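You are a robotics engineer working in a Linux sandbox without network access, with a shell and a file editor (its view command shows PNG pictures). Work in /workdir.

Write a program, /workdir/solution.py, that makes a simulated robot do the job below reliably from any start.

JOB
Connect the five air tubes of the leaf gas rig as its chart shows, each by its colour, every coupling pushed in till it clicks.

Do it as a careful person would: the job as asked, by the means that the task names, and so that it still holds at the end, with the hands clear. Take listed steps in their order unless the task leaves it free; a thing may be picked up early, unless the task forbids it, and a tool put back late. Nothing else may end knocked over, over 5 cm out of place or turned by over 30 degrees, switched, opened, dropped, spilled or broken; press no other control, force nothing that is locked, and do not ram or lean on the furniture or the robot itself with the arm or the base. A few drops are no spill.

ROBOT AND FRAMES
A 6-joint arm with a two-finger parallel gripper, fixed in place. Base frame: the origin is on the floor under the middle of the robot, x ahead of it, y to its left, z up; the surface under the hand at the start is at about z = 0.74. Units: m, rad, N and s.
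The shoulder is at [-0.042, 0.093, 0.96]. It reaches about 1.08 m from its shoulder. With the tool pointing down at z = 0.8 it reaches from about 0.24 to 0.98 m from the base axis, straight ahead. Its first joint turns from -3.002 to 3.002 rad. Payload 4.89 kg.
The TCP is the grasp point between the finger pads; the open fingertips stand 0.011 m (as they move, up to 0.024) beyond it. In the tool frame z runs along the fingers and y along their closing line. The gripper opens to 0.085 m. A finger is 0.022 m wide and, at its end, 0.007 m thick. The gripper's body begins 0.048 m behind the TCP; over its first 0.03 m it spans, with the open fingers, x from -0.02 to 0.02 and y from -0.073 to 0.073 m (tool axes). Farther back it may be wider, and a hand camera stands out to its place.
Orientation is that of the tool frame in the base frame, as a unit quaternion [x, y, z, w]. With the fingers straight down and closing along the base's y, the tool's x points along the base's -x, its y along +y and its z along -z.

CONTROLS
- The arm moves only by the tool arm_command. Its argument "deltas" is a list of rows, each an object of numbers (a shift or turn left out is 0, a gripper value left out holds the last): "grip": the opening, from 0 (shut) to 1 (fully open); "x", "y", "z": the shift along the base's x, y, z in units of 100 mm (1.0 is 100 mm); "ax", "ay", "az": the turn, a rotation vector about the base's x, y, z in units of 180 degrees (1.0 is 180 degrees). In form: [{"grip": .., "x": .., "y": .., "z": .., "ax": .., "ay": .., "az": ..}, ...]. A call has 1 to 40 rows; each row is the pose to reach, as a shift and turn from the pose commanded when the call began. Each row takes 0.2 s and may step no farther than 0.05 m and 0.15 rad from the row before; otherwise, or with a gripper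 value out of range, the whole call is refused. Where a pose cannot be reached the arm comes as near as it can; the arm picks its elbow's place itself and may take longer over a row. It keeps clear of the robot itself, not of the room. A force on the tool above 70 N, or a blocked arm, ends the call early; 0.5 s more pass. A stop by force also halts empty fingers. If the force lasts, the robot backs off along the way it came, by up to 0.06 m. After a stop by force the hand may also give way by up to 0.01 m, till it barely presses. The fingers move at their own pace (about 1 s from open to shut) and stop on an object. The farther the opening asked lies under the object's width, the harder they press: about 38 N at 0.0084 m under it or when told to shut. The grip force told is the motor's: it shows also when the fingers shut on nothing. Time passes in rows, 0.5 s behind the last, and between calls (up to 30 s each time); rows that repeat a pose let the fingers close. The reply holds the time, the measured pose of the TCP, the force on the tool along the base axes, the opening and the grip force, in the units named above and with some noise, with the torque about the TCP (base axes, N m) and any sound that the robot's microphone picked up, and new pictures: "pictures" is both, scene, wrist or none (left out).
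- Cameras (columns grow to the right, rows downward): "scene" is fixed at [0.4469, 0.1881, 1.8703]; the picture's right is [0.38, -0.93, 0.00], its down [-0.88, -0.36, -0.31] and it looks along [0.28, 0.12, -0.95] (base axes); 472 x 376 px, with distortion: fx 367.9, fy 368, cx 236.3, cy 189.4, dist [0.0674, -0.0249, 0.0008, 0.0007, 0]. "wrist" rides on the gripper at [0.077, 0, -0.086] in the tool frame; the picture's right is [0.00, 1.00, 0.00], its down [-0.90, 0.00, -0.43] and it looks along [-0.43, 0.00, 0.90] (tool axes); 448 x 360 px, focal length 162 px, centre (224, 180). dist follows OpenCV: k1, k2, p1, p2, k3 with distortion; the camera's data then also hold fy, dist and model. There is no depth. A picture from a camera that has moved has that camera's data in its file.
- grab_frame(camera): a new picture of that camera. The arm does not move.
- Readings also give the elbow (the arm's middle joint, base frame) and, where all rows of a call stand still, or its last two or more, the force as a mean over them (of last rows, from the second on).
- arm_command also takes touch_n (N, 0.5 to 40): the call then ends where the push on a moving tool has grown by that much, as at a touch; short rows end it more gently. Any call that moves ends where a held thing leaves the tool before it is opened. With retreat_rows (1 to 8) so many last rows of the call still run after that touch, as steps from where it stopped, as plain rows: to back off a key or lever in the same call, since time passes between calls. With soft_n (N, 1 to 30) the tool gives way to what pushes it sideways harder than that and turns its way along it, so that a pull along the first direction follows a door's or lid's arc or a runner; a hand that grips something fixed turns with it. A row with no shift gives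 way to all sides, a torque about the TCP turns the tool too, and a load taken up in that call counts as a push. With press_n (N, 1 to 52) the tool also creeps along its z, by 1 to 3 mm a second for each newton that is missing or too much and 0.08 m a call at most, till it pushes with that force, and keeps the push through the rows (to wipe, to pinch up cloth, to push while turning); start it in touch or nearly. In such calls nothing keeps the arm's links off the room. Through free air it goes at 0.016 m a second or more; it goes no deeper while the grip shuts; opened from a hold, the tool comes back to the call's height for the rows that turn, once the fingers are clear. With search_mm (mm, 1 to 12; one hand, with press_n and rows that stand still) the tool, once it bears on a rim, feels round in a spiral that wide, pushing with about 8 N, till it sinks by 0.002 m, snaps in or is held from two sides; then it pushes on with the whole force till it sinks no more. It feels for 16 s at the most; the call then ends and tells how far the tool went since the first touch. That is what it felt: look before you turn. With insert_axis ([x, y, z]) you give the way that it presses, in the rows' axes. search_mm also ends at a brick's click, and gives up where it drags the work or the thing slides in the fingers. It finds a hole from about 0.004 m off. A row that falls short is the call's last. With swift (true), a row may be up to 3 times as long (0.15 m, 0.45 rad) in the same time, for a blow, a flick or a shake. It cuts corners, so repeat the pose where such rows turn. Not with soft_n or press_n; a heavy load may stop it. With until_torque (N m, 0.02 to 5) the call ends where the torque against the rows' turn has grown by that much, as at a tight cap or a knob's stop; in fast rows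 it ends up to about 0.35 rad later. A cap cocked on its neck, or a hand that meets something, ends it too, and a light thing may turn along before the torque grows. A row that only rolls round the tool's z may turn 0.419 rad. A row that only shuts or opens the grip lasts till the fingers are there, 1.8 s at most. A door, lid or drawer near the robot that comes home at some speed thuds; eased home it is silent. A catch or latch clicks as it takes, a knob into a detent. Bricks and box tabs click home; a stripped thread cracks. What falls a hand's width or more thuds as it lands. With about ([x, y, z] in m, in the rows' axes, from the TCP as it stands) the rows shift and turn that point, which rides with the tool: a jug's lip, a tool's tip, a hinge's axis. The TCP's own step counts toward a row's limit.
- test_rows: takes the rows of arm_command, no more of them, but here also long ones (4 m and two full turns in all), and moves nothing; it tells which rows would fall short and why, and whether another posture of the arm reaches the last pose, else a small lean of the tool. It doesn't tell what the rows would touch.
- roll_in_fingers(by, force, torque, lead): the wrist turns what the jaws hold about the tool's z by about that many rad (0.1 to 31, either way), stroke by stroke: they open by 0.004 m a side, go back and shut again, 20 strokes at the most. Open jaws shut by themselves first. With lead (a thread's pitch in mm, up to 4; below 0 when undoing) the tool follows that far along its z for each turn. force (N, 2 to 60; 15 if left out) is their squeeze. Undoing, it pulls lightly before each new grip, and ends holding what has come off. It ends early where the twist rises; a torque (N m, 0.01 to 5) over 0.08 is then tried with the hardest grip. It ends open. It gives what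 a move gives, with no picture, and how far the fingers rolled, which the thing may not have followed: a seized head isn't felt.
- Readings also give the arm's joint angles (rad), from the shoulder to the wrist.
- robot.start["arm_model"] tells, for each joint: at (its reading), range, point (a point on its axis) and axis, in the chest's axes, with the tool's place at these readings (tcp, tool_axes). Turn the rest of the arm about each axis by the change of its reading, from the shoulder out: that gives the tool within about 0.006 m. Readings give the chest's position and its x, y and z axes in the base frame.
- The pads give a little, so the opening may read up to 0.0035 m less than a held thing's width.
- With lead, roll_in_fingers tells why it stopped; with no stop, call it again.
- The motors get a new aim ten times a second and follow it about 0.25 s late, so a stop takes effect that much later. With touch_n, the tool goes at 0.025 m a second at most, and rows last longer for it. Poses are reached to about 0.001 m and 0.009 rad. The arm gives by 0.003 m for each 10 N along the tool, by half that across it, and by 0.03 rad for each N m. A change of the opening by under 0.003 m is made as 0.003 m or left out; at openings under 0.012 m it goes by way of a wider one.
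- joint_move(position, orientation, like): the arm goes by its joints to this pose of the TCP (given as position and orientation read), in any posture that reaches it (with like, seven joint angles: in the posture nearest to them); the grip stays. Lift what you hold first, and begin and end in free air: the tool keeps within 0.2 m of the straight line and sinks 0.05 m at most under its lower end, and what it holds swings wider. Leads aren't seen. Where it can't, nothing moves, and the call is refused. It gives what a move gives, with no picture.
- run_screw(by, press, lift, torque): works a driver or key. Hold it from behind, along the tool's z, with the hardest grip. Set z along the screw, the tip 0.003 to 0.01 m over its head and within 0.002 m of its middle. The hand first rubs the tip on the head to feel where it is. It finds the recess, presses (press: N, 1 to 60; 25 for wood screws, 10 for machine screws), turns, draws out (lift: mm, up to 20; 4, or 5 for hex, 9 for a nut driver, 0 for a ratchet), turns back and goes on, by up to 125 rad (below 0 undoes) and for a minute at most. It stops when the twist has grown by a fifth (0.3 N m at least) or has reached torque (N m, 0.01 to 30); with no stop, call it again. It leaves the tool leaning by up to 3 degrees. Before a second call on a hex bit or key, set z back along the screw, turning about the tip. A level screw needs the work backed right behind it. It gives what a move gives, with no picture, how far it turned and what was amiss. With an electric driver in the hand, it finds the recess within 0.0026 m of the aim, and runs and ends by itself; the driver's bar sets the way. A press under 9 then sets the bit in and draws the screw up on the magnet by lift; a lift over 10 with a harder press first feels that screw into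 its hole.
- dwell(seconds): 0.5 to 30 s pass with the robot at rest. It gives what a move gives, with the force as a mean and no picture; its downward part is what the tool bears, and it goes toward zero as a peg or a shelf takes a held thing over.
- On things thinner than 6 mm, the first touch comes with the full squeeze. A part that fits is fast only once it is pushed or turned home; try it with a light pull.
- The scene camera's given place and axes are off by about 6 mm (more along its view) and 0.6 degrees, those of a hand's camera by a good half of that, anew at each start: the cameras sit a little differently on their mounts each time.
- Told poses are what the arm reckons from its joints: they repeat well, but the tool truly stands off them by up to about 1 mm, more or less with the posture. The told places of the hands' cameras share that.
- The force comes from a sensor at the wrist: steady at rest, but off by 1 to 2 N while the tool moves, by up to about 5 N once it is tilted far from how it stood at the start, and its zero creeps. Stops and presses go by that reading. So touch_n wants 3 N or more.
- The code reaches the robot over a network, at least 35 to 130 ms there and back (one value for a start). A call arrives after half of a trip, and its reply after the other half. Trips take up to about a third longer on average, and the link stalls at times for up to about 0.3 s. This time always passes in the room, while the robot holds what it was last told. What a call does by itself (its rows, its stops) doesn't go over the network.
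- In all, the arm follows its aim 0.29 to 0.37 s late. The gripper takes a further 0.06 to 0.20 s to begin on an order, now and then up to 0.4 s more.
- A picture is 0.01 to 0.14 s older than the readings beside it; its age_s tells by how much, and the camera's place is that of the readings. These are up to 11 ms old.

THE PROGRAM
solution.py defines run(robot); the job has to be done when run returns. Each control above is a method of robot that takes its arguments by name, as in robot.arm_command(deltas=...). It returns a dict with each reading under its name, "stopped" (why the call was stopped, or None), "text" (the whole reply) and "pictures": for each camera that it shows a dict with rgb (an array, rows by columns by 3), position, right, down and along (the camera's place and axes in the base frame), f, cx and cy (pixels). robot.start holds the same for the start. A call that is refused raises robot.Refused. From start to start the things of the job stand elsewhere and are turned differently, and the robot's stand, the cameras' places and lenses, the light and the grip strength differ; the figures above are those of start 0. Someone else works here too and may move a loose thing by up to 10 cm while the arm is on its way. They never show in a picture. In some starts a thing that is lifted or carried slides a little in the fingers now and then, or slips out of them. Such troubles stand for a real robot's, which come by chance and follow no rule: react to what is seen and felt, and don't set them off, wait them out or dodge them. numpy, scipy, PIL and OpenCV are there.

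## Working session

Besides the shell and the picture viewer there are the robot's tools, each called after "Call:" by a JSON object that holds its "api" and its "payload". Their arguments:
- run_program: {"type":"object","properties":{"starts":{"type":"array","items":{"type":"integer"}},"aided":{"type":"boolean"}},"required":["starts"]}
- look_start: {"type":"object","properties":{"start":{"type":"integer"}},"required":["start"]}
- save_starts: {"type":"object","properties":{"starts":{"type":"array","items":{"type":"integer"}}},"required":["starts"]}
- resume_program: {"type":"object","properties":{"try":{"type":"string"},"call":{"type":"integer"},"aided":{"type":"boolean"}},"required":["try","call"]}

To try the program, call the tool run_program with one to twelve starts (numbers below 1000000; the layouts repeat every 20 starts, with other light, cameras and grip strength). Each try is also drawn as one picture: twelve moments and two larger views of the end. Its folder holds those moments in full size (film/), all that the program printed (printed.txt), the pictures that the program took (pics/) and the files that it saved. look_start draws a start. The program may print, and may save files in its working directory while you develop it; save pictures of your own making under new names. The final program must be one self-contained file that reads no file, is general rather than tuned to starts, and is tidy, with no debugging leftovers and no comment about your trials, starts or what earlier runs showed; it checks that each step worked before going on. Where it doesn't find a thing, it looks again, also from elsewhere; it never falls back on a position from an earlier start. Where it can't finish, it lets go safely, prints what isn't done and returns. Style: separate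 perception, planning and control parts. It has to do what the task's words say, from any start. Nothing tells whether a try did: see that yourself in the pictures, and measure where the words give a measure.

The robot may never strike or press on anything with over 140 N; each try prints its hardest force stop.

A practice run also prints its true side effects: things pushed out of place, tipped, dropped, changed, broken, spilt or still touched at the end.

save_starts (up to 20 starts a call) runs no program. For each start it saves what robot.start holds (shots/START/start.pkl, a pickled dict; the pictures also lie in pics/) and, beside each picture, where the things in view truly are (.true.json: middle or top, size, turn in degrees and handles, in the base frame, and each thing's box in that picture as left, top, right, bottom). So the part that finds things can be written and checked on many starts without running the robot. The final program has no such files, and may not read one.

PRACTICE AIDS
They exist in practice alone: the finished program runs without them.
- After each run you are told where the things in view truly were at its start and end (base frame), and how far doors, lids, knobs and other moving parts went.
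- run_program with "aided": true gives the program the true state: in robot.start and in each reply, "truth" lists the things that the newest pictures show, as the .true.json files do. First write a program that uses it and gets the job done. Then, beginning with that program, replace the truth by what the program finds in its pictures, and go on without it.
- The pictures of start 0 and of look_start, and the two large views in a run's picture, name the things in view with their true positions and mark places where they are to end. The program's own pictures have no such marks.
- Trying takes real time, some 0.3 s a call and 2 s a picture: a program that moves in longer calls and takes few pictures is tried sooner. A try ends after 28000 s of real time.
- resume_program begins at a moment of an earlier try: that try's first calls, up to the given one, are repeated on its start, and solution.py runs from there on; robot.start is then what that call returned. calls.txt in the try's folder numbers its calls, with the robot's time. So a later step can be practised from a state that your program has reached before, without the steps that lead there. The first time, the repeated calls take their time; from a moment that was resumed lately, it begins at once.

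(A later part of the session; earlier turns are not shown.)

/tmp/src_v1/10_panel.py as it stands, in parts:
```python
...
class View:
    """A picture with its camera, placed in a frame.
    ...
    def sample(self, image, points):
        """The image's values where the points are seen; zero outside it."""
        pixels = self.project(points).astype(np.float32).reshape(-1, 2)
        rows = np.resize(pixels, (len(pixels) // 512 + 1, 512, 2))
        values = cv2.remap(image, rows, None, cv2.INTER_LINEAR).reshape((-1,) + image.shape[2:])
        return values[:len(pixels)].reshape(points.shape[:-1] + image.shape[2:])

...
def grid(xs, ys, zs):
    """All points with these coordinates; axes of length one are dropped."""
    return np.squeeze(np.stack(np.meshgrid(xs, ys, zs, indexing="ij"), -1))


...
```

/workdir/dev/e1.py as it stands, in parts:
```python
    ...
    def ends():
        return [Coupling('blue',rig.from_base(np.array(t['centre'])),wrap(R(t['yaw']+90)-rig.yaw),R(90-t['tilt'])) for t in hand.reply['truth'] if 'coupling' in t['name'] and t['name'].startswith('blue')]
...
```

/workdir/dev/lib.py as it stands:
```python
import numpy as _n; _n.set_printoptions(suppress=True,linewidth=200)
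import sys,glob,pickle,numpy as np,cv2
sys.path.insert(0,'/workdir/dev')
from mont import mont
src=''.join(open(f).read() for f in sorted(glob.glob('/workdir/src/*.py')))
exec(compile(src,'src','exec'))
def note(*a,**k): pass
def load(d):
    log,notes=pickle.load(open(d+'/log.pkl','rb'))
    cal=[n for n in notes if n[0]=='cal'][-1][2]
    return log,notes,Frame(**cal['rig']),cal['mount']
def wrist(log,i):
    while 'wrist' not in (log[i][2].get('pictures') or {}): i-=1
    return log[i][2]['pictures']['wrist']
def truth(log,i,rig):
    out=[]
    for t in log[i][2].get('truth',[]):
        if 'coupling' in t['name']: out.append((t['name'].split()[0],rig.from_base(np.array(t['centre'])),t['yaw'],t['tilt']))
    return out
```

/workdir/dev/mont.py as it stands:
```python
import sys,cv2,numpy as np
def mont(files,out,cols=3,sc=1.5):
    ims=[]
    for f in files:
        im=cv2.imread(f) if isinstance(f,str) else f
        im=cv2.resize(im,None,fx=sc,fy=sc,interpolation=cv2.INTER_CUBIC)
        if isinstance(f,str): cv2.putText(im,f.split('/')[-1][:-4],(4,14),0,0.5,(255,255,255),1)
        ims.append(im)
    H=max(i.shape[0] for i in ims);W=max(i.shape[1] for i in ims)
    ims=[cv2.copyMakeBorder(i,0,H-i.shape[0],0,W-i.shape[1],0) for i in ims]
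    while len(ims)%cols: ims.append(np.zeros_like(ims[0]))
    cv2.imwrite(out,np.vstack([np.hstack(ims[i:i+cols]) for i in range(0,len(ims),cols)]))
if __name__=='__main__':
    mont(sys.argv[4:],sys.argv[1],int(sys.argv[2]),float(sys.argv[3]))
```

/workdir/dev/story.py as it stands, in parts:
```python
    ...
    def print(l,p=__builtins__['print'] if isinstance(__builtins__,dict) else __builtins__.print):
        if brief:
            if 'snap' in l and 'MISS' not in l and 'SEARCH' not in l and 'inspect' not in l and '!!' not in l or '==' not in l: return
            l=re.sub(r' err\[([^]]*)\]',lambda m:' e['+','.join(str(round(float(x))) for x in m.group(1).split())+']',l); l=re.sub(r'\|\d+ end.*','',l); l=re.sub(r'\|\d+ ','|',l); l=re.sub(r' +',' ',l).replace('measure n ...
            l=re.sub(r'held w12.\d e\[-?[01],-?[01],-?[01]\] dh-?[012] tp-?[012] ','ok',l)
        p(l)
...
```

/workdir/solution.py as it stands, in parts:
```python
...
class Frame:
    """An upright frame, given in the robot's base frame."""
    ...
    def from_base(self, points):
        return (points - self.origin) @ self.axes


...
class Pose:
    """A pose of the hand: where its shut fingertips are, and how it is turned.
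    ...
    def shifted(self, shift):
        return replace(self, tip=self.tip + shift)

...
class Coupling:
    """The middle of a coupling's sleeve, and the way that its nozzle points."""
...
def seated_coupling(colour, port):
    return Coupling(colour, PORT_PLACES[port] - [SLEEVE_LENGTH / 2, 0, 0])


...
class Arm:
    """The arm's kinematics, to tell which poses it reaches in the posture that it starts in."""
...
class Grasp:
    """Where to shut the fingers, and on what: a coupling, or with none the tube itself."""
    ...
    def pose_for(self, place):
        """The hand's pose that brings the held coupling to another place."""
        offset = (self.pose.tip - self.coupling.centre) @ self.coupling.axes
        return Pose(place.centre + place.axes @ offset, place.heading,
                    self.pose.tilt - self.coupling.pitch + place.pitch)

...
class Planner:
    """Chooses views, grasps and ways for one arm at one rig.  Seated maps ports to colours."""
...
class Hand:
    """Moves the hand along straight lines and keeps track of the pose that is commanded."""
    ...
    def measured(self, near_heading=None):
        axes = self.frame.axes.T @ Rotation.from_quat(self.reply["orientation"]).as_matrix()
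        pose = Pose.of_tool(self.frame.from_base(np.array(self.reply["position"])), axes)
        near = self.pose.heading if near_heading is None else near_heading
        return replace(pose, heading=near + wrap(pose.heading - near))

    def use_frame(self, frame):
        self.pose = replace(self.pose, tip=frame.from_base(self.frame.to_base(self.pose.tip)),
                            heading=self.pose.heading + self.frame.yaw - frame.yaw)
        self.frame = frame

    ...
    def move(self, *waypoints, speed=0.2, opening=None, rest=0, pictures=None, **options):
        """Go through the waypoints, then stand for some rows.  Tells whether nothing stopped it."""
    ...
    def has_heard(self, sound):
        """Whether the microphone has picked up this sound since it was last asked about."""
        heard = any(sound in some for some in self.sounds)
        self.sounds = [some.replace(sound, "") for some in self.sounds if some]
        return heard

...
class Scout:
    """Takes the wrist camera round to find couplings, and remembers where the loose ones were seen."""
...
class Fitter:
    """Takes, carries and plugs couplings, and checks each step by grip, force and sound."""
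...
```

Call:
{"api": "run_program", "payload": {"starts": [19,2,3,8,6,11,12,15,18,37], "aided": true}}

```text
start 19: the program ran to its end; ended at 533 s after 258 calls; force stops 0; side effects: none; picture: runs/010_start19/film.png
truly, at the start (base frame, m): red tube middle [0.559, 0.18, 0.743]; red coupling middle [0.605, 0.262, 0.746], turned -46.0 degrees; red coupling middle [0.643, 0.224, 0.746], turned -46.0 degrees; yellow tube middle [0.208, 0.471, 0.743]; yellow coupling middle [0.192, 0.564, 0.746], turned -6.0 degrees; yellow coupling middle [0.245, 0.558, 0.746], turned -6.0 degrees; green tube middle [0.847, 0.136, 0.743]; green coupling middle [0.869, 0.229, 0.746], turned -30.0 degrees; green coupling middle [0.916, 0.202, 0.746], turned -30.0 degrees; blue tube middle [0.317, 0.651, 0.743]; blue coupling middle [0.355, 0.738, 0.746], turned -40.0 degrees; blue coupling middle [0.397, 0.704, 0.746], turned -40.0 degrees; purple tube middle [0.565, 0.291, 0.743]; purple coupling middle [0.507, 0.356, 0.746], turned 25.0 degrees; purple coupling middle [0.555, 0.378, 0.746], turned 26.0 degrees
truly, at the end (base frame, m): red tube middle [0.415, 0.459, 0.778]; red coupling middle [0.367, 0.562, 0.78], turned -41.0 degrees; red coupling middle [0.456, 0.473, 0.78], turned -42.0 degrees; yellow tube middle [0.413, 0.434, 0.77]; yellow coupling middle [0.397, 0.533, 0.78], turned -43.0 degrees; yellow coupling middle [0.484, 0.444, 0.782], turned -55.0 degrees; green tube middle [0.411, 0.4, 0.76]; green coupling middle [0.426, 0.504, 0.78], turned -45.0 degrees; green coupling middle [0.515, 0.415, 0.78], turned -45.0 degrees; blue tube middle [0.521, 0.298, 0.763]; blue coupling middle [0.604, 0.326, 0.779], turned -46.0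 degrees; blue coupling middle [0.545, 0.385, 0.78], turned -46.0 degrees; purple tube middle [0.547, 0.268, 0.76]; purple coupling middle [0.574, 0.355, 0.78], turned -45.0 degrees; purple coupling middle [0.634, 0.296, 0.78], turned -45.0 degrees; tube chart middle [0.75, 0.569, 0.873], turned -42.0 degrees
truly, parts that move: glass office door turns from 0 (shut) to 100 (open) degrees: 92 at the start, 92 to 92 on the way, 92 at the end
seated 10 tries [2, 2, 2, 2, 3]
All five tubes are connected.

start 2: the program ran to its end; ended at 574 s after 261 calls; force stops 0; side effects: none; picture: runs/010_start2/film.png
truly, at the start (base frame, m): red tube middle [0.834, 0.3, 0.744]; red coupling middle [0.906, 0.362, 0.746], turned -65.0 degrees; red coupling middle [0.927, 0.312, 0.746], turned -65.0 degrees; yellow tube middle [0.378, 0.601, 0.743]; yellow coupling middle [0.445, 0.668, 0.746], turned -62.0 degrees; yellow coupling middle [0.471, 0.62, 0.746], turned -62.0 degrees; green tube middle [0.947, 0.2, 0.743]; green coupling middle [1.003, 0.278, 0.746], turned -52.0 degrees; green coupling middle [1.036, 0.235, 0.746], turned -52.0 degrees; blue tube middle [0.416, 0.791, 0.743]; blue coupling middle [0.437, 0.883, 0.746], turned -29.0 degrees; blue coupling middle [0.485, 0.857, 0.746], turned -29.0 degrees; purple tube middle [0.756, 0.305, 0.744]; purple coupling middle [0.669, 0.341, 0.746], turned 51.0 degrees; purple coupling middle [0.702, 0.384, 0.746], turned 52.0 degrees
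truly, at the end (base frame, m): red tube middle [0.493, 0.529, 0.763]; red coupling middle [0.508, 0.634, 0.78], turned -45.0 degrees; red coupling middle [0.597, 0.545, 0.78], turned -45.0 degrees; yellow tube middle [0.522, 0.5, 0.762]; yellow coupling middle [0.538, 0.604, 0.78], turned -45.0 degrees; yellow coupling middle [0.627, 0.515, 0.78], turned -45.0 degrees; green tube middle [0.551, 0.471, 0.76]; green coupling middle [0.567, 0.575, 0.78], turned -46.0 degrees; green coupling middle [0.657, 0.486, 0.78], turned -45.0 degrees; blue tube middle [0.655, 0.364, 0.762]; blue coupling middle [0.686, 0.456, 0.78], turned -45.0 degrees; blue coupling middle [0.746, 0.396, 0.78], turned -45.0 degrees; purple tube middle [0.684, 0.335, 0.76]; purple coupling middle [0.716, 0.426, 0.78], turned -45.0 degrees; purple coupling middle [0.775, 0.366, 0.779], turned -44.0 degrees; tube chart middle [0.776, 0.761, 0.873], turned -36.0 degrees
truly, parts that move: glass office door turns from 0 (shut) to 100 (open) degrees: 92 at the start, 92 to 92 on the way, 92 at the end
seated 10 tries [3, 2, 2, 2, 2]
All five tubes are connected.

start 3: the program ran to its end; ended at 578 s after 260 calls; force stops 0; side effects: none; picture: runs/010_start3/film.png
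truly, at the start (base frame, m): red tube middle [0.975, 0.212, 0.743]; red coupling middle [0.96, 0.306, 0.746], turned -7.0 degrees; red coupling middle [1.013, 0.299, 0.746], turned -7.0 degrees; yellow tube middle [0.397, 0.573, 0.743]; yellow coupling middle [0.402, 0.667, 0.746], turned -20.0 degrees; yellow coupling middle [0.453, 0.649, 0.746], turned -20.0 degrees; green tube middle [1.002, 0.192, 0.745]; green coupling middle [1.056, 0.267, 0.747], turned -57.0 degrees; green coupling middle [1.095, 0.226, 0.746], turned -54.0 degrees; blue tube middle [0.362, 0.668, 0.743]; blue coupling middle [0.366, 0.763, 0.746], turned -18.0 degrees; blue coupling middle [0.417, 0.745, 0.746], turned -18.0 degrees; purple tube middle [0.709, 0.322, 0.743]; purple coupling middle [0.615, 0.333, 0.746], turned 67.0 degrees; purple coupling middle [0.636, 0.382, 0.746], turned 67.0 degrees
truly, at the end (base frame, m): red tube middle [0.555, 0.503, 0.77]; red coupling middle [0.544, 0.598, 0.78], turned -42.0 degrees; red coupling middle [0.633, 0.51, 0.78], turned -45.0 degrees; yellow tube middle [0.569, 0.456, 0.768]; yellow coupling middle [0.573, 0.569, 0.78], turned -45.0 degrees; yellow coupling middle [0.662, 0.48, 0.78], turned -45.0 degrees; green tube middle [0.592, 0.431, 0.762]; green coupling middle [0.603, 0.539, 0.781], turned -44.0 degrees; green coupling middle [0.692, 0.45, 0.78], turned -46.0 degrees; blue tube middle [0.689, 0.328, 0.762]; blue coupling middle [0.722, 0.421, 0.78], turned -45.0 degrees; blue coupling middle [0.781, 0.361, 0.78], turned -45.0 degrees; purple tube middle [0.72, 0.299, 0.76]; purple coupling middle [0.751, 0.391, 0.78], turned -45.0 degrees; purple coupling middle [0.811, 0.331, 0.78], turned -45.0 degrees; tube chart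 middle [0.897, 0.661, 0.873], turned -39.0 degrees
truly, parts that move: glass office door turns from 0 (shut) to 100 (open) degrees: 92 at the start, 92 to 92 on the way, 92 at the end
seated 10 tries [2, 2, 3, 2, 2]
All five tubes are connected.

start 8: the program ran to its end; ended at 619 s after 301 calls; force stops 0; side effects: none; picture: runs/010_start8/film.png
truly, at the start (base frame, m): red tube middle [0.837, 0.234, 0.743]; red coupling middle [0.922, 0.276, 0.746], turned -80.0 degrees; red coupling middle [0.931, 0.223, 0.746], turned -80.0 degrees; yellow tube middle [0.339, 0.455, 0.743]; yellow coupling middle [0.423, 0.498, 0.746], turned -79.0 degrees; yellow coupling middle [0.433, 0.445, 0.746], turned -79.0 degrees; green tube middle [0.865, 0.096, 0.743]; green coupling middle [0.94, 0.155, 0.746], turned -68.0 degrees; green coupling middle [0.96, 0.105, 0.746], turned -68.0 degrees; blue tube middle [0.316, 0.566, 0.743]; blue coupling middle [0.302, 0.66, 0.746], turned -8.0 degrees; blue coupling middle [0.356, 0.653, 0.746], turned -8.0 degrees; purple tube middle [0.663, 0.312, 0.743]; purple coupling middle [0.578, 0.348, 0.746], turned 56.0 degrees; purple coupling middle [0.608, 0.392, 0.746], turned 56.0 degrees
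truly, at the end (base frame, m): red tube middle [0.483, 0.432, 0.77]; red coupling middle [0.473, 0.527, 0.78], turned -43.0 degrees; red coupling middle [0.562, 0.439, 0.78], turned -46.0 degrees; yellow tube middle [0.498, 0.386, 0.769]; yellow coupling middle [0.503, 0.498, 0.78], turned -45.0 degrees; yellow coupling middle [0.591, 0.409, 0.78], turned -45.0 degrees; green tube middle [0.519, 0.362, 0.762]; green coupling middle [0.532, 0.469, 0.78], turned -45.0 degrees; green coupling middle [0.621, 0.38, 0.78], turned -45.0 degrees; blue tube middle [0.619, 0.258, 0.762]; blue coupling middle [0.651, 0.35, 0.78], turned -45.0 degrees; blue coupling middle [0.71, 0.29, 0.78], turned -45.0 degrees; purple tube middle [0.644, 0.234, 0.762]; purple coupling middle [0.681, 0.32, 0.78], turned -45.0 degrees; purple coupling middle [0.74, 0.261, 0.781], turned -46.0 degrees; tube chart middle [0.813, 0.583, 0.873], turned -44.0 degrees
truly, parts that move: glass office door turns from 0 (shut) to 100 (open) degrees: 92 at the start, 92 to 92 on the way, 92 at the end
seated 10 tries [3, 2, 2, 2, 3]
All five tubes are connected.

start 6: the program ran to its end; ended at 607 s after 269 calls; force stops 0; side effects: none; picture: runs/010_start6/film.png
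truly, at the start (base frame, m): red tube middle [0.767, 0.057, 0.743]; red coupling middle [0.758, 0.151, 0.746], turned -11.0 degrees; red coupling middle [0.811, 0.141, 0.746], turned -11.0 degrees; yellow tube middle [0.43, 0.466, 0.743]; yellow coupling middle [0.444, 0.56, 0.746], turned -25.0 degrees; yellow coupling middle [0.493, 0.537, 0.746], turned -25.0 degrees; green tube middle [1.033, 0.001, 0.743]; green coupling middle [1.039, 0.096, 0.746], turned -20.0 degrees; green coupling middle [1.089, 0.078, 0.746], turned -20.0 degrees; blue tube middle [0.346, 0.544, 0.743]; blue coupling middle [0.357, 0.638, 0.746], turned -23.0 degrees; blue coupling middle [0.407, 0.618, 0.746], turned -23.0 degrees; purple tube middle [0.633, 0.161, 0.743]; purple coupling middle [0.542, 0.184, 0.746], turned 59.0 degrees; purple coupling middle [0.569, 0.231, 0.746], turned 59.0 degrees
truly, at the end (base frame, m): red tube middle [0.528, 0.355, 0.76]; red coupling middle [0.544, 0.457, 0.78], turned -44.0 degrees; red coupling middle [0.633, 0.368, 0.78], turned -45.0 degrees; yellow tube middle [0.586, 0.335, 0.767]; yellow coupling middle [0.573, 0.428, 0.78], turned -45.0 degrees; yellow coupling middle [0.662, 0.338, 0.78], turned -45.0 degrees; green tube middle [0.586, 0.296, 0.762]; green coupling middle [0.603, 0.398, 0.78], turned -45.0 degrees; green coupling middle [0.692, 0.309, 0.78], turned -44.0 degrees; blue tube middle [0.697, 0.181, 0.762]; blue coupling middle [0.722, 0.279, 0.78], turned -45.0 degrees; blue coupling middle [0.781, 0.22, 0.78], turned -45.0 degrees; purple tube middle [0.709, 0.174, 0.761]; purple coupling middle [0.751, 0.249, 0.779], turned -46.0 degrees; purple coupling middle [0.811, 0.19, 0.78], turned -45.0 degrees; tube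 chart middle [0.946, 0.428, 0.873], turned -45.0 degrees
truly, parts that move: glass office door turns from 0 (shut) to 100 (open) degrees: 92 at the start, 92 to 92 on the way, 92 at the end
seated 10 tries [2, 2, 3, 3, 2]
All five tubes are connected.

start 11: the program ran to its end; ended at 720 s after 336 calls; force stops 0; side effects: none; picture: runs/010_start11/film.png
truly, at the start (base frame, m): red tube middle [0.721, 0.148, 0.743]; red coupling middle [0.767, 0.231, 0.746], turned -45.0 degrees; red coupling middle [0.805, 0.192, 0.746], turned -45.0 degrees; yellow tube middle [0.362, 0.564, 0.743]; yellow coupling middle [0.373, 0.658, 0.746], turned -23.0 degrees; yellow coupling middle [0.422, 0.636, 0.746], turned -23.0 degrees; green tube middle [0.897, 0.186, 0.743]; green coupling middle [0.957, 0.26, 0.746], turned -55.0 degrees; green coupling middle [0.987, 0.216, 0.746], turned -55.0 degrees; blue tube middle [0.214, 0.753, 0.743]; blue coupling middle [0.288, 0.812, 0.746], turned -67.0 degrees; blue coupling middle [0.309, 0.762, 0.746], turned -67.0 degrees; purple tube middle [0.589, 0.308, 0.743]; purple coupling middle [0.509, 0.359, 0.746], turned 41.0 degrees; purple coupling middle [0.55, 0.394, 0.746], turned 41.0 degrees
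truly, at the end (base frame, m): red tube middle [0.422, 0.458, 0.762]; red coupling middle [0.437, 0.563, 0.78], turned -45.0 degrees; red coupling middle [0.526, 0.474, 0.779], turned -45.0 degrees; yellow tube middle [0.451, 0.43, 0.761]; yellow coupling middle [0.467, 0.534, 0.78], turned -45.0 degrees; yellow coupling middle [0.556, 0.445, 0.78], turned -45.0 degrees; green tube middle [0.486, 0.398, 0.763]; green coupling middle [0.497, 0.504, 0.78], turned -45.0 degrees; green coupling middle [0.586, 0.415, 0.78], turned -45.0 degrees; blue tube middle [0.583, 0.294, 0.762]; blue coupling middle [0.616, 0.385, 0.78], turned -45.0 degrees; blue coupling middle [0.675, 0.326, 0.78], turned -45.0 degrees; purple tube middle [0.613, 0.264, 0.76]; purple coupling middle [0.645, 0.355, 0.779], turned -45.0 degrees; purple coupling middle [0.705, 0.296, 0.78], turned -45.0 degrees; tube chart middle [0.819, 0.573, 0.873], turned -42.0 degrees
truly, parts that move: glass office door turns from 0 (shut) to 100 (open) degrees: 92 at the start, 92 to 92 on the way, 92 at the end
seated 10 tries [2, 2, 3, 2, 2]
All five tubes are connected.

start 12: the program ran to its end; ended at 588 s after 273 calls; force stops 0; side effects: none; picture: runs/010_start12/film.png
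truly, at the start (base frame, m): red tube middle [0.595, 0.224, 0.743]; red coupling middle [0.643, 0.306, 0.747], turned -46.0 degrees; red coupling middle [0.68, 0.267, 0.746], turned -46.0 degrees; yellow tube middle [0.332, 0.578, 0.743]; yellow coupling middle [0.325, 0.672, 0.746], turned -12.0 degrees; yellow coupling middle [0.378, 0.661, 0.746], turned -12.0 degrees; green tube middle [0.938, 0.18, 0.743]; green coupling middle [0.964, 0.272, 0.746], turned -32.0 degrees; green coupling middle [1.01, 0.243, 0.746], turned -32.0 degrees; blue tube middle [0.375, 0.74, 0.743]; blue coupling middle [0.409, 0.828, 0.746], turned -37.0 degrees; blue coupling middle [0.452, 0.796, 0.746], turned -37.0 degrees; purple tube middle [0.607, 0.321, 0.743]; purple coupling middle [0.519, 0.357, 0.746], turned 52.0 degrees; purple coupling middle [0.553, 0.399, 0.746], turned 52.0 degrees
truly, at the end (base frame, m): red tube middle [0.493, 0.548, 0.762]; red coupling middle [0.473, 0.599, 0.78], turned -45.0 degrees; red coupling middle [0.56, 0.51, 0.78], turned -49.0 degrees; yellow tube middle [0.504, 0.471, 0.767]; yellow coupling middle [0.503, 0.569, 0.78], turned -45.0 degrees; yellow coupling middle [0.592, 0.48, 0.78], turned -45.0 degrees; green tube middle [0.526, 0.427, 0.767]; green coupling middle [0.532, 0.539, 0.78], turned -45.0 degrees; green coupling middle [0.621, 0.45, 0.78], turned -45.0 degrees; blue tube middle [0.619, 0.328, 0.762]; blue coupling middle [0.651, 0.421, 0.78], turned -45.0 degrees; blue coupling middle [0.71, 0.361, 0.78], turned -45.0 degrees; purple tube middle [0.648, 0.3, 0.761]; purple coupling middle [0.681, 0.391, 0.78], turned -45.0 degrees; purple coupling middle [0.74, 0.331, 0.78], turned -45.0 degrees; tube chart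 middle [0.766, 0.724, 0.873], turned -38.0 degrees
truly, parts that move: glass office door turns from 0 (shut) to 100 (open) degrees: 92 at the start, 92 to 92 on the way, 92 at the end
seated 10 tries [4, 2, 2, 2, 2]
All five tubes are connected.

start 15: the program ran to its end; ended at 558 s after 266 calls; force stops 0; side effects: none; picture: runs/010_start15/film.png
truly, at the start (base frame, m): red tube middle [0.849, 0.113, 0.743]; red coupling middle [0.888, 0.199, 0.746], turned -40.0 degrees; red coupling middle [0.929, 0.164, 0.746], turned -40.0 degrees; yellow tube middle [0.374, 0.457, 0.743]; yellow coupling middle [0.42, 0.539, 0.746], turned -46.0 degrees; yellow coupling middle [0.458, 0.5, 0.746], turned -46.0 degrees; green tube middle [0.795, -0.015, 0.743]; green coupling middle [0.869, 0.045, 0.746], turned -68.0 degrees; green coupling middle [0.89, -0.005, 0.746], turned -68.0 degrees; blue tube middle [0.357, 0.749, 0.743]; blue coupling middle [0.444, 0.787, 0.746], turned -83.0 degrees; blue coupling middle [0.451, 0.733, 0.746], turned -83.0 degrees; purple tube middle [0.628, 0.214, 0.743]; purple coupling middle [0.539, 0.247, 0.746], turned 53.0 degrees; purple coupling middle [0.571, 0.29, 0.746], turned 53.0 degrees
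truly, at the end (base frame, m): red tube middle [0.493, 0.387, 0.764]; red coupling middle [0.508, 0.493, 0.78], turned -45.0 degrees; red coupling middle [0.597, 0.404, 0.78], turned -46.0 degrees; yellow tube middle [0.522, 0.358, 0.762]; yellow coupling middle [0.538, 0.463, 0.78], turned -45.0 degrees; yellow coupling middle [0.627, 0.374, 0.78], turned -45.0 degrees; green tube middle [0.552, 0.329, 0.76]; green coupling middle [0.568, 0.433, 0.78], turned -45.0 degrees; green coupling middle [0.657, 0.344, 0.78], turned -45.0 degrees; blue tube middle [0.655, 0.222, 0.762]; blue coupling middle [0.686, 0.314, 0.78], turned -45.0 degrees; blue coupling middle [0.746, 0.255, 0.78], turned -45.0 degrees; purple tube middle [0.685, 0.193, 0.76]; purple coupling middle [0.716, 0.285, 0.78], turned -45.0 degrees; purple coupling middle [0.776, 0.225, 0.78], turned -45.0 degrees; tube chart middle [0.918, 0.479, 0.873], turned -39.0 degrees
truly, parts that move: glass office door turns from 0 (shut) to 100 (open) degrees: 92 at the start, 92 to 92 on the way, 92 at the end
seated 10 tries [2, 5, 2, 2, 2]
All five tubes are connected.

start 18: the program ran to its end; ended at 527 s after 244 calls; force stops 0; side effects: none; picture: runs/010_start18/film.png
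truly, at the start (base frame, m): red tube middle [0.775, 0.175, 0.743]; red coupling middle [0.795, 0.268, 0.746], turned -29.0 degrees; red coupling middle [0.842, 0.242, 0.746], turned -29.0 degrees; yellow tube middle [0.213, 0.519, 0.743]; yellow coupling middle [0.217, 0.614, 0.746], turned -19.0 degrees; yellow coupling middle [0.268, 0.596, 0.746], turned -19.0 degrees; green tube middle [0.692, 0.008, 0.743]; green coupling middle [0.706, 0.102, 0.746], turned -25.0 degrees; green coupling middle [0.755, 0.079, 0.746], turned -25.0 degrees; blue tube middle [0.152, 0.666, 0.743]; blue coupling middle [0.226, 0.726, 0.746], turned -67.0 degrees; blue coupling middle [0.247, 0.676, 0.746], turned -67.0 degrees; purple tube middle [0.551, 0.331, 0.743]; purple coupling middle [0.457, 0.322, 0.746], turned 80.0 degrees; purple coupling middle [0.467, 0.375, 0.746], turned 80.0 degrees
truly, at the end (base frame, m): red tube middle [0.352, 0.457, 0.763]; red coupling middle [0.367, 0.563, 0.78], turned -45.0 degrees; red coupling middle [0.456, 0.474, 0.78], turned -45.0 degrees; yellow tube middle [0.381, 0.429, 0.762]; yellow coupling middle [0.397, 0.534, 0.78], turned -45.0 degrees; yellow coupling middle [0.485, 0.444, 0.779], turned -45.0 degrees; green tube middle [0.41, 0.4, 0.76]; green coupling middle [0.426, 0.504, 0.78], turned -45.0 degrees; green coupling middle [0.515, 0.415, 0.78], turned -45.0 degrees; blue tube middle [0.513, 0.293, 0.761]; blue coupling middle [0.545, 0.385, 0.78], turned -45.0 degrees; blue coupling middle [0.604, 0.326, 0.779], turned -45.0 degrees; purple tube middle [0.541, 0.266, 0.76]; purple coupling middle [0.574, 0.355, 0.78], turned -45.0 degrees; purple coupling middle [0.634, 0.296, 0.78], turned -45.0 degrees; tube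 chart middle [0.701, 0.653, 0.873], turned -38.0 degrees
truly, parts that move: glass office door turns from 0 (shut) to 100 (open) degrees: 92 at the start, 92 to 92 on the way, 92 at the end
seated 10 tries [2, 2, 2, 2, 2]
All five tubes are connected.

start 37: the program ran to its end; ended at 509 s after 244 calls; force stops 0; side effects: none; picture: runs/010_start37/film.png
truly, at the start (base frame, m): red tube middle [0.697, 0.038, 0.743]; red coupling middle [0.775, 0.089, 0.746], turned -74.0 degrees; red coupling middle [0.792, 0.038, 0.746], turned -73.0 degrees; yellow tube middle [0.31, 0.398, 0.743]; yellow coupling middle [0.339, 0.488, 0.746], turned -34.0 degrees; yellow coupling middle [0.384, 0.458, 0.746], turned -34.0 degrees; green tube middle [0.85, -0.086, 0.743]; green coupling middle [0.879, 0.005, 0.746], turned -34.0 degrees; green coupling middle [0.923, -0.026, 0.746], turned -34.0 degrees; blue tube middle [0.255, 0.477, 0.743]; blue coupling middle [0.262, 0.572, 0.746], turned -21.0 degrees; blue coupling middle [0.313, 0.553, 0.746], turned -20.0 degrees; purple tube middle [0.607, 0.012, 0.743]; purple coupling middle [0.568, 0.097, 0.746], turned 10.0 degrees; purple coupling middle [0.62, 0.106, 0.746], turned 5.0 degrees
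truly, at the end (base frame, m): red tube middle [0.423, 0.316, 0.764]; red coupling middle [0.438, 0.422, 0.78], turned -45.0 degrees; red coupling middle [0.527, 0.333, 0.78], turned -45.0 degrees; yellow tube middle [0.452, 0.288, 0.763]; yellow coupling middle [0.467, 0.392, 0.78], turned -45.0 degrees; yellow coupling middle [0.556, 0.303, 0.78], turned -45.0 degrees; green tube middle [0.481, 0.258, 0.759]; green coupling middle [0.497, 0.363, 0.78], turned -45.0 degrees; green coupling middle [0.586, 0.273, 0.779], turned -45.0 degrees; blue tube middle [0.584, 0.151, 0.762]; blue coupling middle [0.616, 0.244, 0.78], turned -45.0 degrees; blue coupling middle [0.675, 0.184, 0.78], turned -45.0 degrees; purple tube middle [0.614, 0.123, 0.761]; purple coupling middle [0.645, 0.214, 0.78], turned -45.0 degrees; purple coupling middle [0.705, 0.154, 0.78], turned -45.0 degrees; tube chart middle [0.817, 0.463, 0.873], turned -39.0 degrees
truly, parts that move: glass office door turns from 0 (shut) to 100 (open) degrees: 92 at the start, 92 to 92 on the way, 92 at the end
seated 10 tries [2, 2, 2, 2, 2]
All five tubes are connected.
```

```bash
cd /workdir && cp solution.py /tmp/sol_010.py && python3 dev/story.py 010_start19 | cut -c1-520; python3 dev/story.py -b '010*' | cut -c1-420
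```

```text
 |1 first {'rings': 10} |7 rings {'n': [10, 7, 6, 6, 6, 7, 7], 'misfit': np.float64(0.10839539739212967)} |10 survey {'red': 2, 'yellow': 2, 'green': 2, 'blue': 2, 'purple': 2}
[10] == red |14 measure n3 [-0.056 -0.192  0.007] h-0 p-1 err[0.7 0.1 0.5] dh0 tp0 |14 grasp tilt16 o0.03 cost0.1 port0 aside-0.03 c0.0 |19 take short0.0 w12.7 True |23 held w12.7 err[ 1.2 -0.2 -0.5] dh-0 tp0 |30 snap -9:3 -8.1:6 -7.3:10 -5.4:15 -0.6:11
[33] == red |37 measure n3 [-0.095  0.09   0.006] h-43 p2 err[ 0.7  0.3 -1.6] dh-1 tp0 |37 grasp tilt16 o0.03 cost0.0 port3 asideNone c0.0 |42 take short0.0 w12.7 True |45 held w12.7 err[ 0.5 -0.4 -1. ] dh0 tp0 |52 snap -9.3:2 -7.8:5 -6.2:9 -5:15 -0.7:10
[55] == purple |60 measure n3 [-0.061 -0.058  0.008] h70 p-3 err[ 0.6 -1.1  0.9] dh0 tp0 |60 grasp None port7 aside-0.03 c0.0 |61 drag pinch [-0.118 -0.146  0.   ] h70 c5.9 -> [-0.158 -0.146  0.   ] h70 |66 take short0.1 w3.2 True
[70] == purple |74 measure n3 [-0.097 -0.06   0.008] h61 p-3 err[ 0.3 -1.   0.2] dh0 tp0 |74 grasp tilt16 o0.03 cost0.0 port7 aside-0.03 c0.0 |79 take short0.0 w12.7 True |83 held w12.7 err[ 0.9 -0.8 -0.8] dh-0 tp0 |90 snap -8.7:3 -7.5:5 -6.6:8 -4.5:14 -0.3:10
[93] == purple |97 measure n3 [-0.133 -0.154  0.008] h-57 p1 err[ 0.2 -0.2  0.2] dh-0 tp0 |97 grasp tilt16 o0.03 cost0.0 port9 asideNone c0.0 |102 take short0.0 w12.7 True |105 held w12.7 err[-0.7 -0.1  0.9] dh-0 tp-1 |112 snap -9.2:3 -7.9:6 -6.4:9 -5.1:16 -0.6:10
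[115] == blue |119 measure n3 [0.101 0.322 0.008] h6 p1 err[ 0.3 -0.3  1.2] dh0 tp0 |119 grasp tilt16 o0.03 cost0.0 port8 aside-0.09 c0.0 |124 take short0.0 w12.7 True |129 held w12.7 err[-0.1 -1.1  0.8] dh1 tp-2 |136 snap -8.7:3 -7.5:6 -6.8:9 -4.8:15 -0.4:12
[139] == blue |143 measure n3 [-0.043 -0.291  0.007] h-33 p0 err[ 0.3 -0.3 -0.3] dh-0 tp0 |143 grasp tilt16 o0.03 cost0.0 port6 asideNone c0.0 |148 take short0.0 w12.7 True |151 held w12.7 err[-0.2 -0.  -0.5] dh1 tp0 |158 snap -8.8:3 -7.7:6 -6.5:8 -4.9:16 -0.6:11
[161] == green |165 measure n3 [ 0.121 -0.453  0.008] h15 p1 err[-0.6  1.2  1.2] dh0 tp0 |165 grasp tilt16 o0.03 cost0.0 port5 aside0.12 c0.0 |170 take short0.0 w12.7 True |175 held w12.7 err[ 0.4 -0.7 -0.3] dh0 tp0 |182 snap -8.8:3 -8:6 -7.3:9 -5:16 -0.7:10
[185] == green |189 measure n3 [-0.133  0.082  0.007] h55 p1 err[ 1.  -0.4 -0.1] dh-0 tp0 |189 grasp tilt16 o0.03 cost0.0 port2 asideNone c0.0 |194 take short0.0 w12.7 True |197 held w12.7 err[ 1.1 -0.4 -0.1] dh-0 tp0 |204 snap -8.8:3 -7.4:6 -6.9:9 -4.6:16 -0.3:10
[207] == yellow |211 measure n3 [-0.138  0.313  0.007] h39 p-1 err[ 0.2 -0.3  0.3] dh-0 tp0 |211 grasp tilt16 o0.03 cost0.0 port1 aside0.09 c0.0 |216 take short0.0 w12.7 True |220 held w12.7 err[ 0.5 -0.7  0.7] dh0 tp0 |227 snap -9.3:5 -8.4:8 -6.9:9 -5.3:17 -1.2:14
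[230] == yellow |234 measure n3 [-0.112  0.225  0.007] h95 p2 err[ 1.5 -0.5  0. ] dh-0 tp0 |234 grasp tilt16 o0.03 cost0.0 port4 asideNone c0.0 |239 take short0.0 w12.7 True |242 held w12.7 err[-0.  -0.1 -0.5] dh-0 tp0 |249 snap -9.7:3 -8.7:5 -7.9:9 -5.8:16 -1.1:10 |257 c0.97 |257 p0:-0.3 |257 c0.98 |257 p3:-0.3 |257 c0.96 |257 p7:-0.9 |257 c0.91 |257 p9:-0.6 |257 c0.88 |257 p8:-1.2 |257 c0.87 |257 p6:-0.3 |257 c0.91 |257 p5:-0.4 |257 c0.92 |257 p2:1.3 |257 c0.94 |257 p1:0.1 |257 c0.88 |257 p4:-0.5 |258 end {'seate
# runs/010_start11
[10] == purple |m [-0.107 -0.007 0.008] h85 p-0 e[0,-1,2] dh-1 tp0 |g16 cost0.0 port7 aside-0.03 c0.0 |take w12.7 True |held w12.7 e[-1,0,2] dh0 tp0 |MISS -9.9:7 -9.9:13 |snap -8.9:5 -7.8:8 -6.3:10 -5:17 -0.9:13
[105] == green |m [ 0.131 -0.445 0.006] h-10 p-0 e[1,0,0] dh-0 tp0 |g16 cost0.0 port5 aside0.03 c0.0 |take w12.7 True |held w12.7 e[0,0,3] dh1 tp-4 |MISS -9:2 -7.3:7 -7.1:11 -6.1:17 -5.5:26 -4.9:33 -3.7:37 -1.5:39 |MISS -7.4:1 -6.2:1 -5.3:5 -5.2:17 -5.3:26 -5:36 -0.7:30 2.3:26 |MISS -8.1:0 -6:1 -3.9:0 -0.3:2 1.4:6 1.6:17 2.7:20 3.1:28 |MISS -7.8:1 -5.7:1 -4.2:1 -0:1 2.4:4 2.5:11 3.4:17 3.4:24 |MISS -8.5:-1 -6:0 -4:0 
[212] == green |SEARCH3 n1 |m [-0.234 -0.062 0.01 ] h-151 p17 e[1,1,0] dh-23 tp-17 |g33 cost0.0 port5  |take w12.7 True |held w12.7 e[-2,0,0] dh-0 tp0 |snap -9.2:6 -7.8:8 -7.2:11 -6:18 -2.1:15
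# runs/010_start12
[33] == red |m [-0.167 -0.005 0.006] h-130 p-0 e[1,1,0] dh-0 tp0 |g16 o0.022 cost12.5 port0  |drag pinch [-0.062 0.07 0. ] h-6 c4.0 -> [-0.062 0.14 0. ] h-6 |take w2.3 True
[47] == red |m [-0.166 -0.004 0.006] h-131 p-2 e[1,0,-1] dh-1 tp0 |g16 o0.022 cost12.4 port0  |drag pinch [-0.052 0.071 0.004] h-27 c4.7 -> [-0.052 0.141 0.004] h-27 |take w1.5 True
# runs/010_start15
[148] == yellow |m NONE [-0.044 0.23 0.006] h-1 p0 |m NONE [-0.042 0.283 0.006] h0 p0
[155] == yellow |m NONE [-0.044 0.23 0.006] h-3 p0 |m NONE [-0.042 0.283 0.006] h-0 p0
[162] == yellow |m NONE [-0.044 0.23 0.006] h1 p0 |m NONE [-0.043 0.283 0.006] h1 p0
# runs/010_start18
# runs/010_start19
[55] == purple |m [-0.061 -0.058 0.008] h70 p-3 e[1,-1,1] dh0 tp0 |grasp None port7 aside-0.03 c0.0 |drag pinch [-0.118 -0.146 0. ] h70 c5.9 -> [-0.158 -0.146 0. ] h70 |take short0.1 w3.2 True
# runs/010_start2
[102] == green |SEARCH1 n2 |m [ 0.084 -0.413 0.007] h-7 p-4 e[-1,1,0] dh0 tp0 |g16 cost0.0 port2 aside-0.03 c0.0 |take w12.7 True |ok|snap -8.5:2 -7.1:5 -6.5:9 -4.5:14 0.4:11
[195] == red |m [ 0.016 -0.3 0.007] h-34 p-1 e[-1,1,-1] dh-0 tp0 |g0 cost4.0 port3 aside0.12 c0.0 |drag coupling [ 0.014 -0.298 0.001] h-34 c4.0 -> [ 0.014 -0.338 0.001] h-34 |take w12.7 True
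# runs/010_start3
[101] == green |SEARCH5 n1 |drag pinch [ 0.031 -0.451 0.004] h-8 c5.9 -> [-0.129 -0.451 0.004] h38 |take w2.9 True
# runs/010_start37
# runs/010_start6
[124] == blue |m [-0.064 -0.092 0.007] h16 p1 e[0,-1,0] dh-0 tp0 |g16 cost3.1 port6  |drag coupling [-0.066 -0.093 0.004] h16 c3.1 -> [-0.066 -0.023 0.004] h16 |take w13.0 True
[160] == green |drag pinch [-0.046 -0.492 0.004] h-91 c8.6 -> [-0.106 -0.457 0.004] h-91 |take w3.2 True
# runs/010_start8
[10] == purple |drag pinch [-0.042 -0.154 0.004] h-21 c19.4 -> [-0.152 -0.154 0.004] h-21 |take w2.4 True
[202] == red |m [ 0.097 -0.351 0.006] h-35 p-1 e[0,0,0] dh0 tp0 |g16 cost0.0 port3 aside0.12 c0.0 |take w12.8 True |ok|MISS -8.3:2 -7.1:5 -6.7:8 -4.4:15 -3.6:20 -2.8:25 -0.8:29 1.5:31 |MISS -8:0 -5.7:0 -4.2:0 -2.6:5 -1.6:13 -1:20 0.2:26 2.5:27 |MISS -7.8:0 -5.5:0 -4.2:0 -1.1:3 -0.9:10 -0.6:18 5:13 5.1:21 |!! stopped: stopped in row 5: the held thing left the tool; the commanded pose is now the measured one
```

View /workdir/runs/010_start19/film.png

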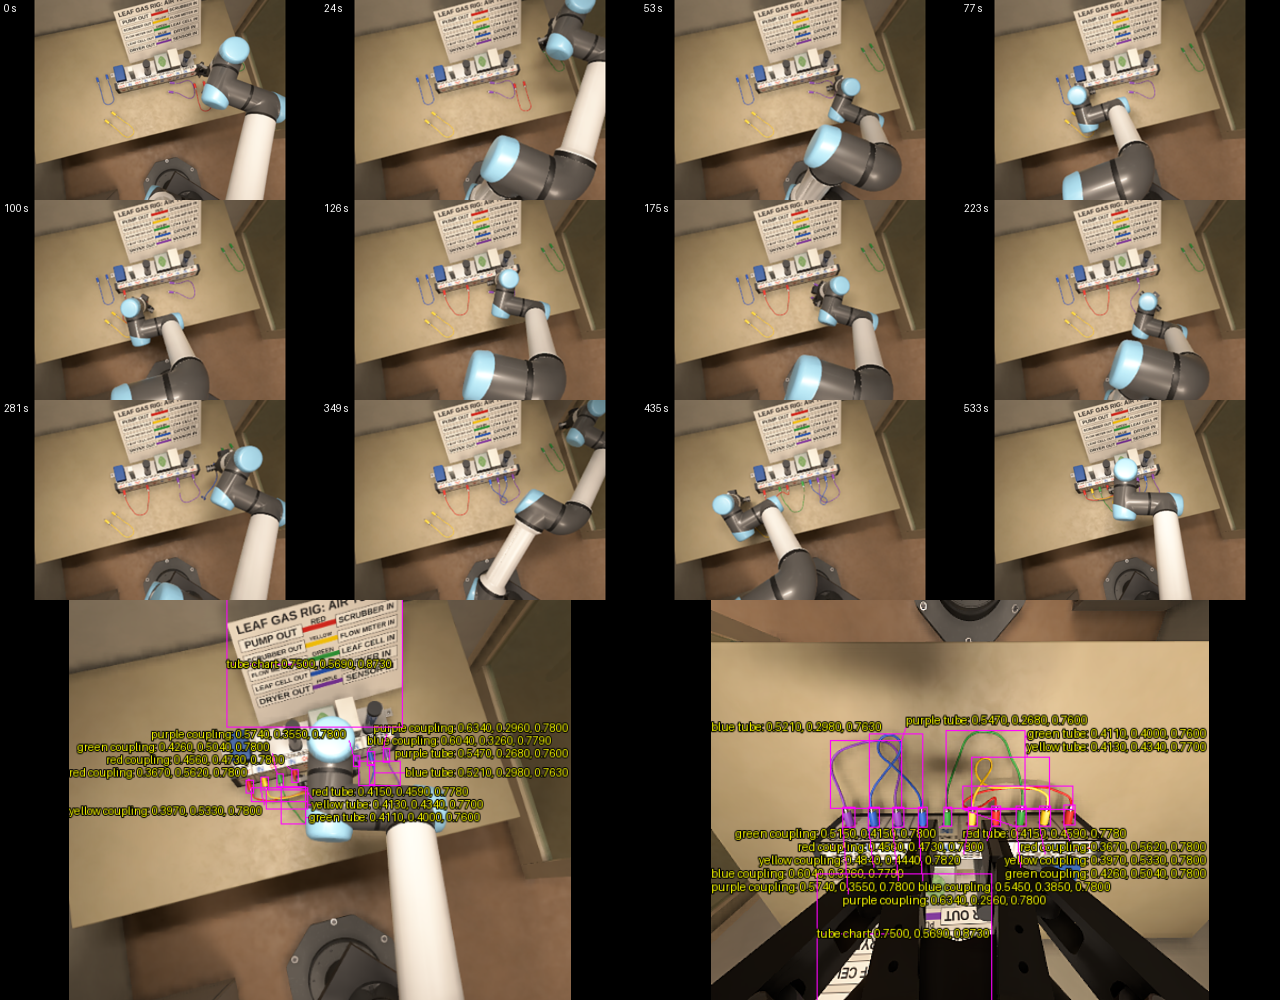

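```bash
cd /workdir && cat > dev/ends.py <<'E'
from lib import *
ims=[]
for d in sorted(sum([glob.glob('runs/'+a) for a in sys.argv[1:]],[])):
    log,notes,rig,mount=load(d); p=wrist(log,len(log)-1); v=View(p,rig,mount)
    im=v.sample(v.rgb,grid(np.arange(0.02,-0.2,-0.0011),np.arange(0.25,-0.25,-0.0011),0.025))[...,::-1].copy()
    cv2.putText(im,d[5:],(4,14),0,0.5,(255,255,255),1); ims.append(im)
mont(ims,'v/ends.png',3,1.0)
E
python3 dev/ends.py '010*'; python3 dev/story.py 010_start8 200 260 | cut -c1-900; python3 dev/story.py 010_start11 100 212 | cut -c1-1200
```

```text
[202] == red |206 measure n3 [ 0.097 -0.351  0.006] h-35 p-1 err[ 0.2  0.1 -0.3] dh0 tp0 |206 grasp tilt16 o0.03 cost0.0 port3 aside0.12 c0.0 |211 take short0.0 w12.8 True |216 held w12.8 err[-0.1 -0.2  1.1] dh-0 tp-2 |226 MISS -8.3:2 -7.1:5 -6.7:8 -4.4:15 -3.6:20 -2.8:25 -0.8:29 1.5:31 |236 MISS -8:0 -5.7:0 -4.2:0 -2.6:5 -1.6:13 -1:20 0.2:26 2.5:27 |246 MISS -7.8:0 -5.5:0 -4.2:0 -1.1:3 -0.9:10 -0.6:18 5:13 5.1:21 |247 !! stopped: stopped in row 5: the held thing left the tool; the commanded pose is now the measured one
[248] == red |252 measure n3 [-0.125  0.218  0.007] h64 p1 err[-0.4 -0.8 -0.6] dh0 tp0 |252 grasp tilt16 o0.03 cost0.0 port0 aside0.09 c0.0 |257 take short0.0 w12.8 True
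 |102 snap -9.1:4 -8.2:6 -6.6:9 -5.1:17 -0.7:13
[105] == green |109 measure n3 [ 0.131 -0.445  0.006] h-10 p-0 err[ 0.6 -0.4 -0.4] dh-0 tp0 |109 grasp tilt16 o0.03 cost0.0 port5 aside0.03 c0.0 |114 take short0.0 w12.7 True |119 held w12.7 err[0.1 0.4 2.8] dh1 tp-4 |129 MISS -9:2 -7.3:7 -7.1:11 -6.1:17 -5.5:26 -4.9:33 -3.7:37 -1.5:39 |139 MISS -7.4:1 -6.2:1 -5.3:5 -5.2:17 -5.3:26 -5:36 -0.7:30 2.3:26 |149 MISS -8.1:0 -6:1 -3.9:0 -0.3:2 1.4:6 1.6:17 2.7:20 3.1:28 |159 MISS -7.8:1 -5.7:1 -4.2:1 -0:1 2.4:4 2.5:11 3.4:17 3.4:24 |169 MISS -8.5:-1 -6:0 -4:0 0:0 2.6:2 2.6:13 2.6:21 2.8:30 |179 MISS -8:1 -6.1:1 -3.9:1 -0.5:1 2.5:3 2.5:12 2.5:20 2.5:30 |186 !! stopped: stopped in row 7: the held thing left the tool; the commanded pose is now the measured one |186 MISS -7.9:3 -5.8:3 -3.9:3 0.1:3 3:3
[188] == green |193 measure n3 [-0.05   0.103  0.006] h33 p-2 err[ 0.7 -0.7 -0.9] dh0 tp0 |193 grasp tilt16 o0.03 cost0.0 port2 aside-0.03 c0.0 |198 take short0.0 w12.7 True |202 held w12.7 err[-0.1  0.1  0.4] dh0 tp-1 |209 snap -8.9:3 -7.9:6 -6.2:9 -5.1:16 -0.6:11
[212] == green
```

View /workdir/v/ends.png

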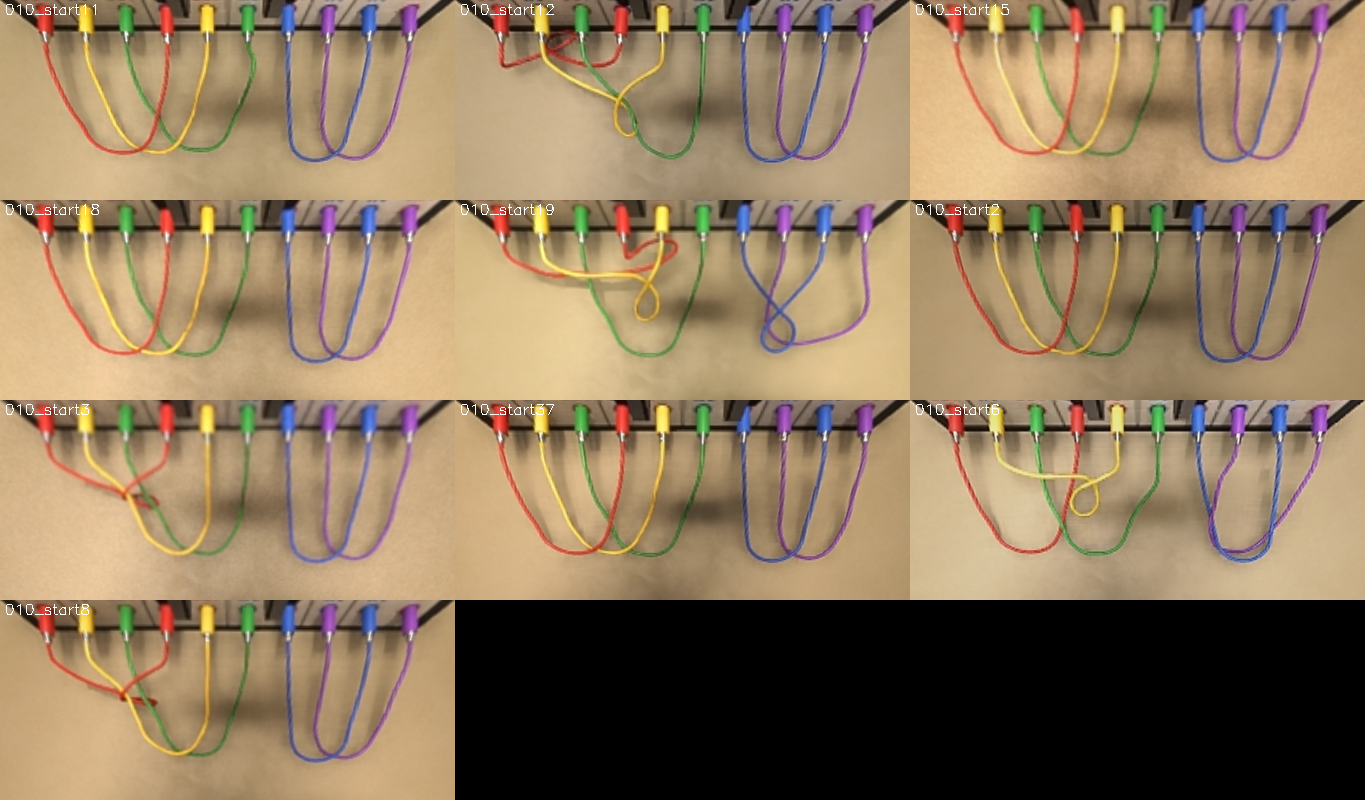

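```bash
cd /workdir && cat > dev/mkexp.py <<'E'
# python3 dev/mkexp.py RUN CALL body.py : builds solution.py that resumes with the run's calibration and last grasp
from lib import *
d=glob.glob('runs/'+sys.argv[1])[0]; call=int(sys.argv[2]); log,notes,rig,mount=load(d)
cal=[n for n in notes if n[0]=='cal'][-1][2]
g=[n for n in notes if n[0]=='take' and n[1]<=call][-1][2]['grasp']
port=[n for n in notes if n[0]=='grasp' and n[1]<=call][-1][2]['port']
st={k:v for k,v in log[0][2].items() if k not in('pictures','truth','text')}
st['pictures']={'wrist':{**log[0][2]['pictures']['wrist'],'rgb':np.zeros(log[0][2]['pictures']['wrist']['rgb'].shape,np.uint8)[:,:,:1]}}
import base64,zlib
blob=base64.b64encode(zlib.compress(pickle.dumps((cal,g,port,st)))).decode()
open('solution.py','w').write(src+f'''
import pickle,base64,zlib
cal,g,port,st=pickle.loads(zlib.decompress(base64.b64decode("{blob}")))
np.set_printoptions(suppress=True,precision=1)
def note(tag,**k):
    if tag=='pushed': print(k)
def run(robot):
    rig=Frame(**cal['rig']); arm=Arm(st); hand=Hand(robot,arm); hand.use_frame(rig); hand.pose=hand.measured(0.0)
    grasp=Grasp(Pose(**g['pose']),g['opening'],0,Coupling(**g['coupling'])); colour=grasp.coupling.colour
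    plan=Planner(arm,rig,st['pictures']['wrist'],{{}}); scout=Scout(hand,plan,(rig,cal['mount'],cal['table'])); fitter=Fitter(hand,plan,scout)
    seat=seated_coupling(colour,port); home=grasp.pose_for(seat)
    def show(tag):
        T=[t for t in hand.reply.get('truth',[]) if t['name']==colour+' coupling']
        m=hand.measured(); s=f"{{tag}} hand{{(m.tip-home.tip)*1000}} tilt{{np.degrees(m.tilt-home.tilt):.1f}} F{{hand.force}} M{{np.array(hand.reply['moment'])@rig.axes*100}} w{{hand.opening*1000:.1f}} {{hand.reply.get('heard')}}"
        if T:
            t=min(T,key=lambda t:np.linalg.norm(rig.from_base(np.array(t['centre']))-seat.centre))
            s+=f" true{{(rig.from_base(np.array(t['centre']))-seat.centre)*1000}} yaw{{t['yaw']+90-np.degrees(rig.yaw):.0f}} up{{t['tilt']-90}}"
        print(s)
'''+''.join('    '+l for l in open(sys.argv[3])))
E
cat > /tmp/b1.py <<'E'
hand.move(home.shifted([-0.02,0,0]),speed=0.06)
hand.move(home.shifted([-0.0145,0,0]),speed=0.03,rest=3,pictures='wrist'); show('out')
for aim in (-8,-6,-4,-2,0,1.5,3,4.5,6,9):
    hand.move(home.shifted([aim/1000,0,0]),speed=0.015,rest=3,pictures='wrist'); show(aim)
    if hand.has_heard('snap'): break
E
python3 dev/mkexp.py 010_start8 216 /tmp/b1.py; sed -n 214,219p runs/010_start8/calls.txt | cut -c1-200
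```

```text
214 447.8 s arm_command
215 450.9 s arm_command
216 451.7 s arm_command
217 453.4 s arm_command
218 454.8 s arm_command
219 457.1 s arm_command
```

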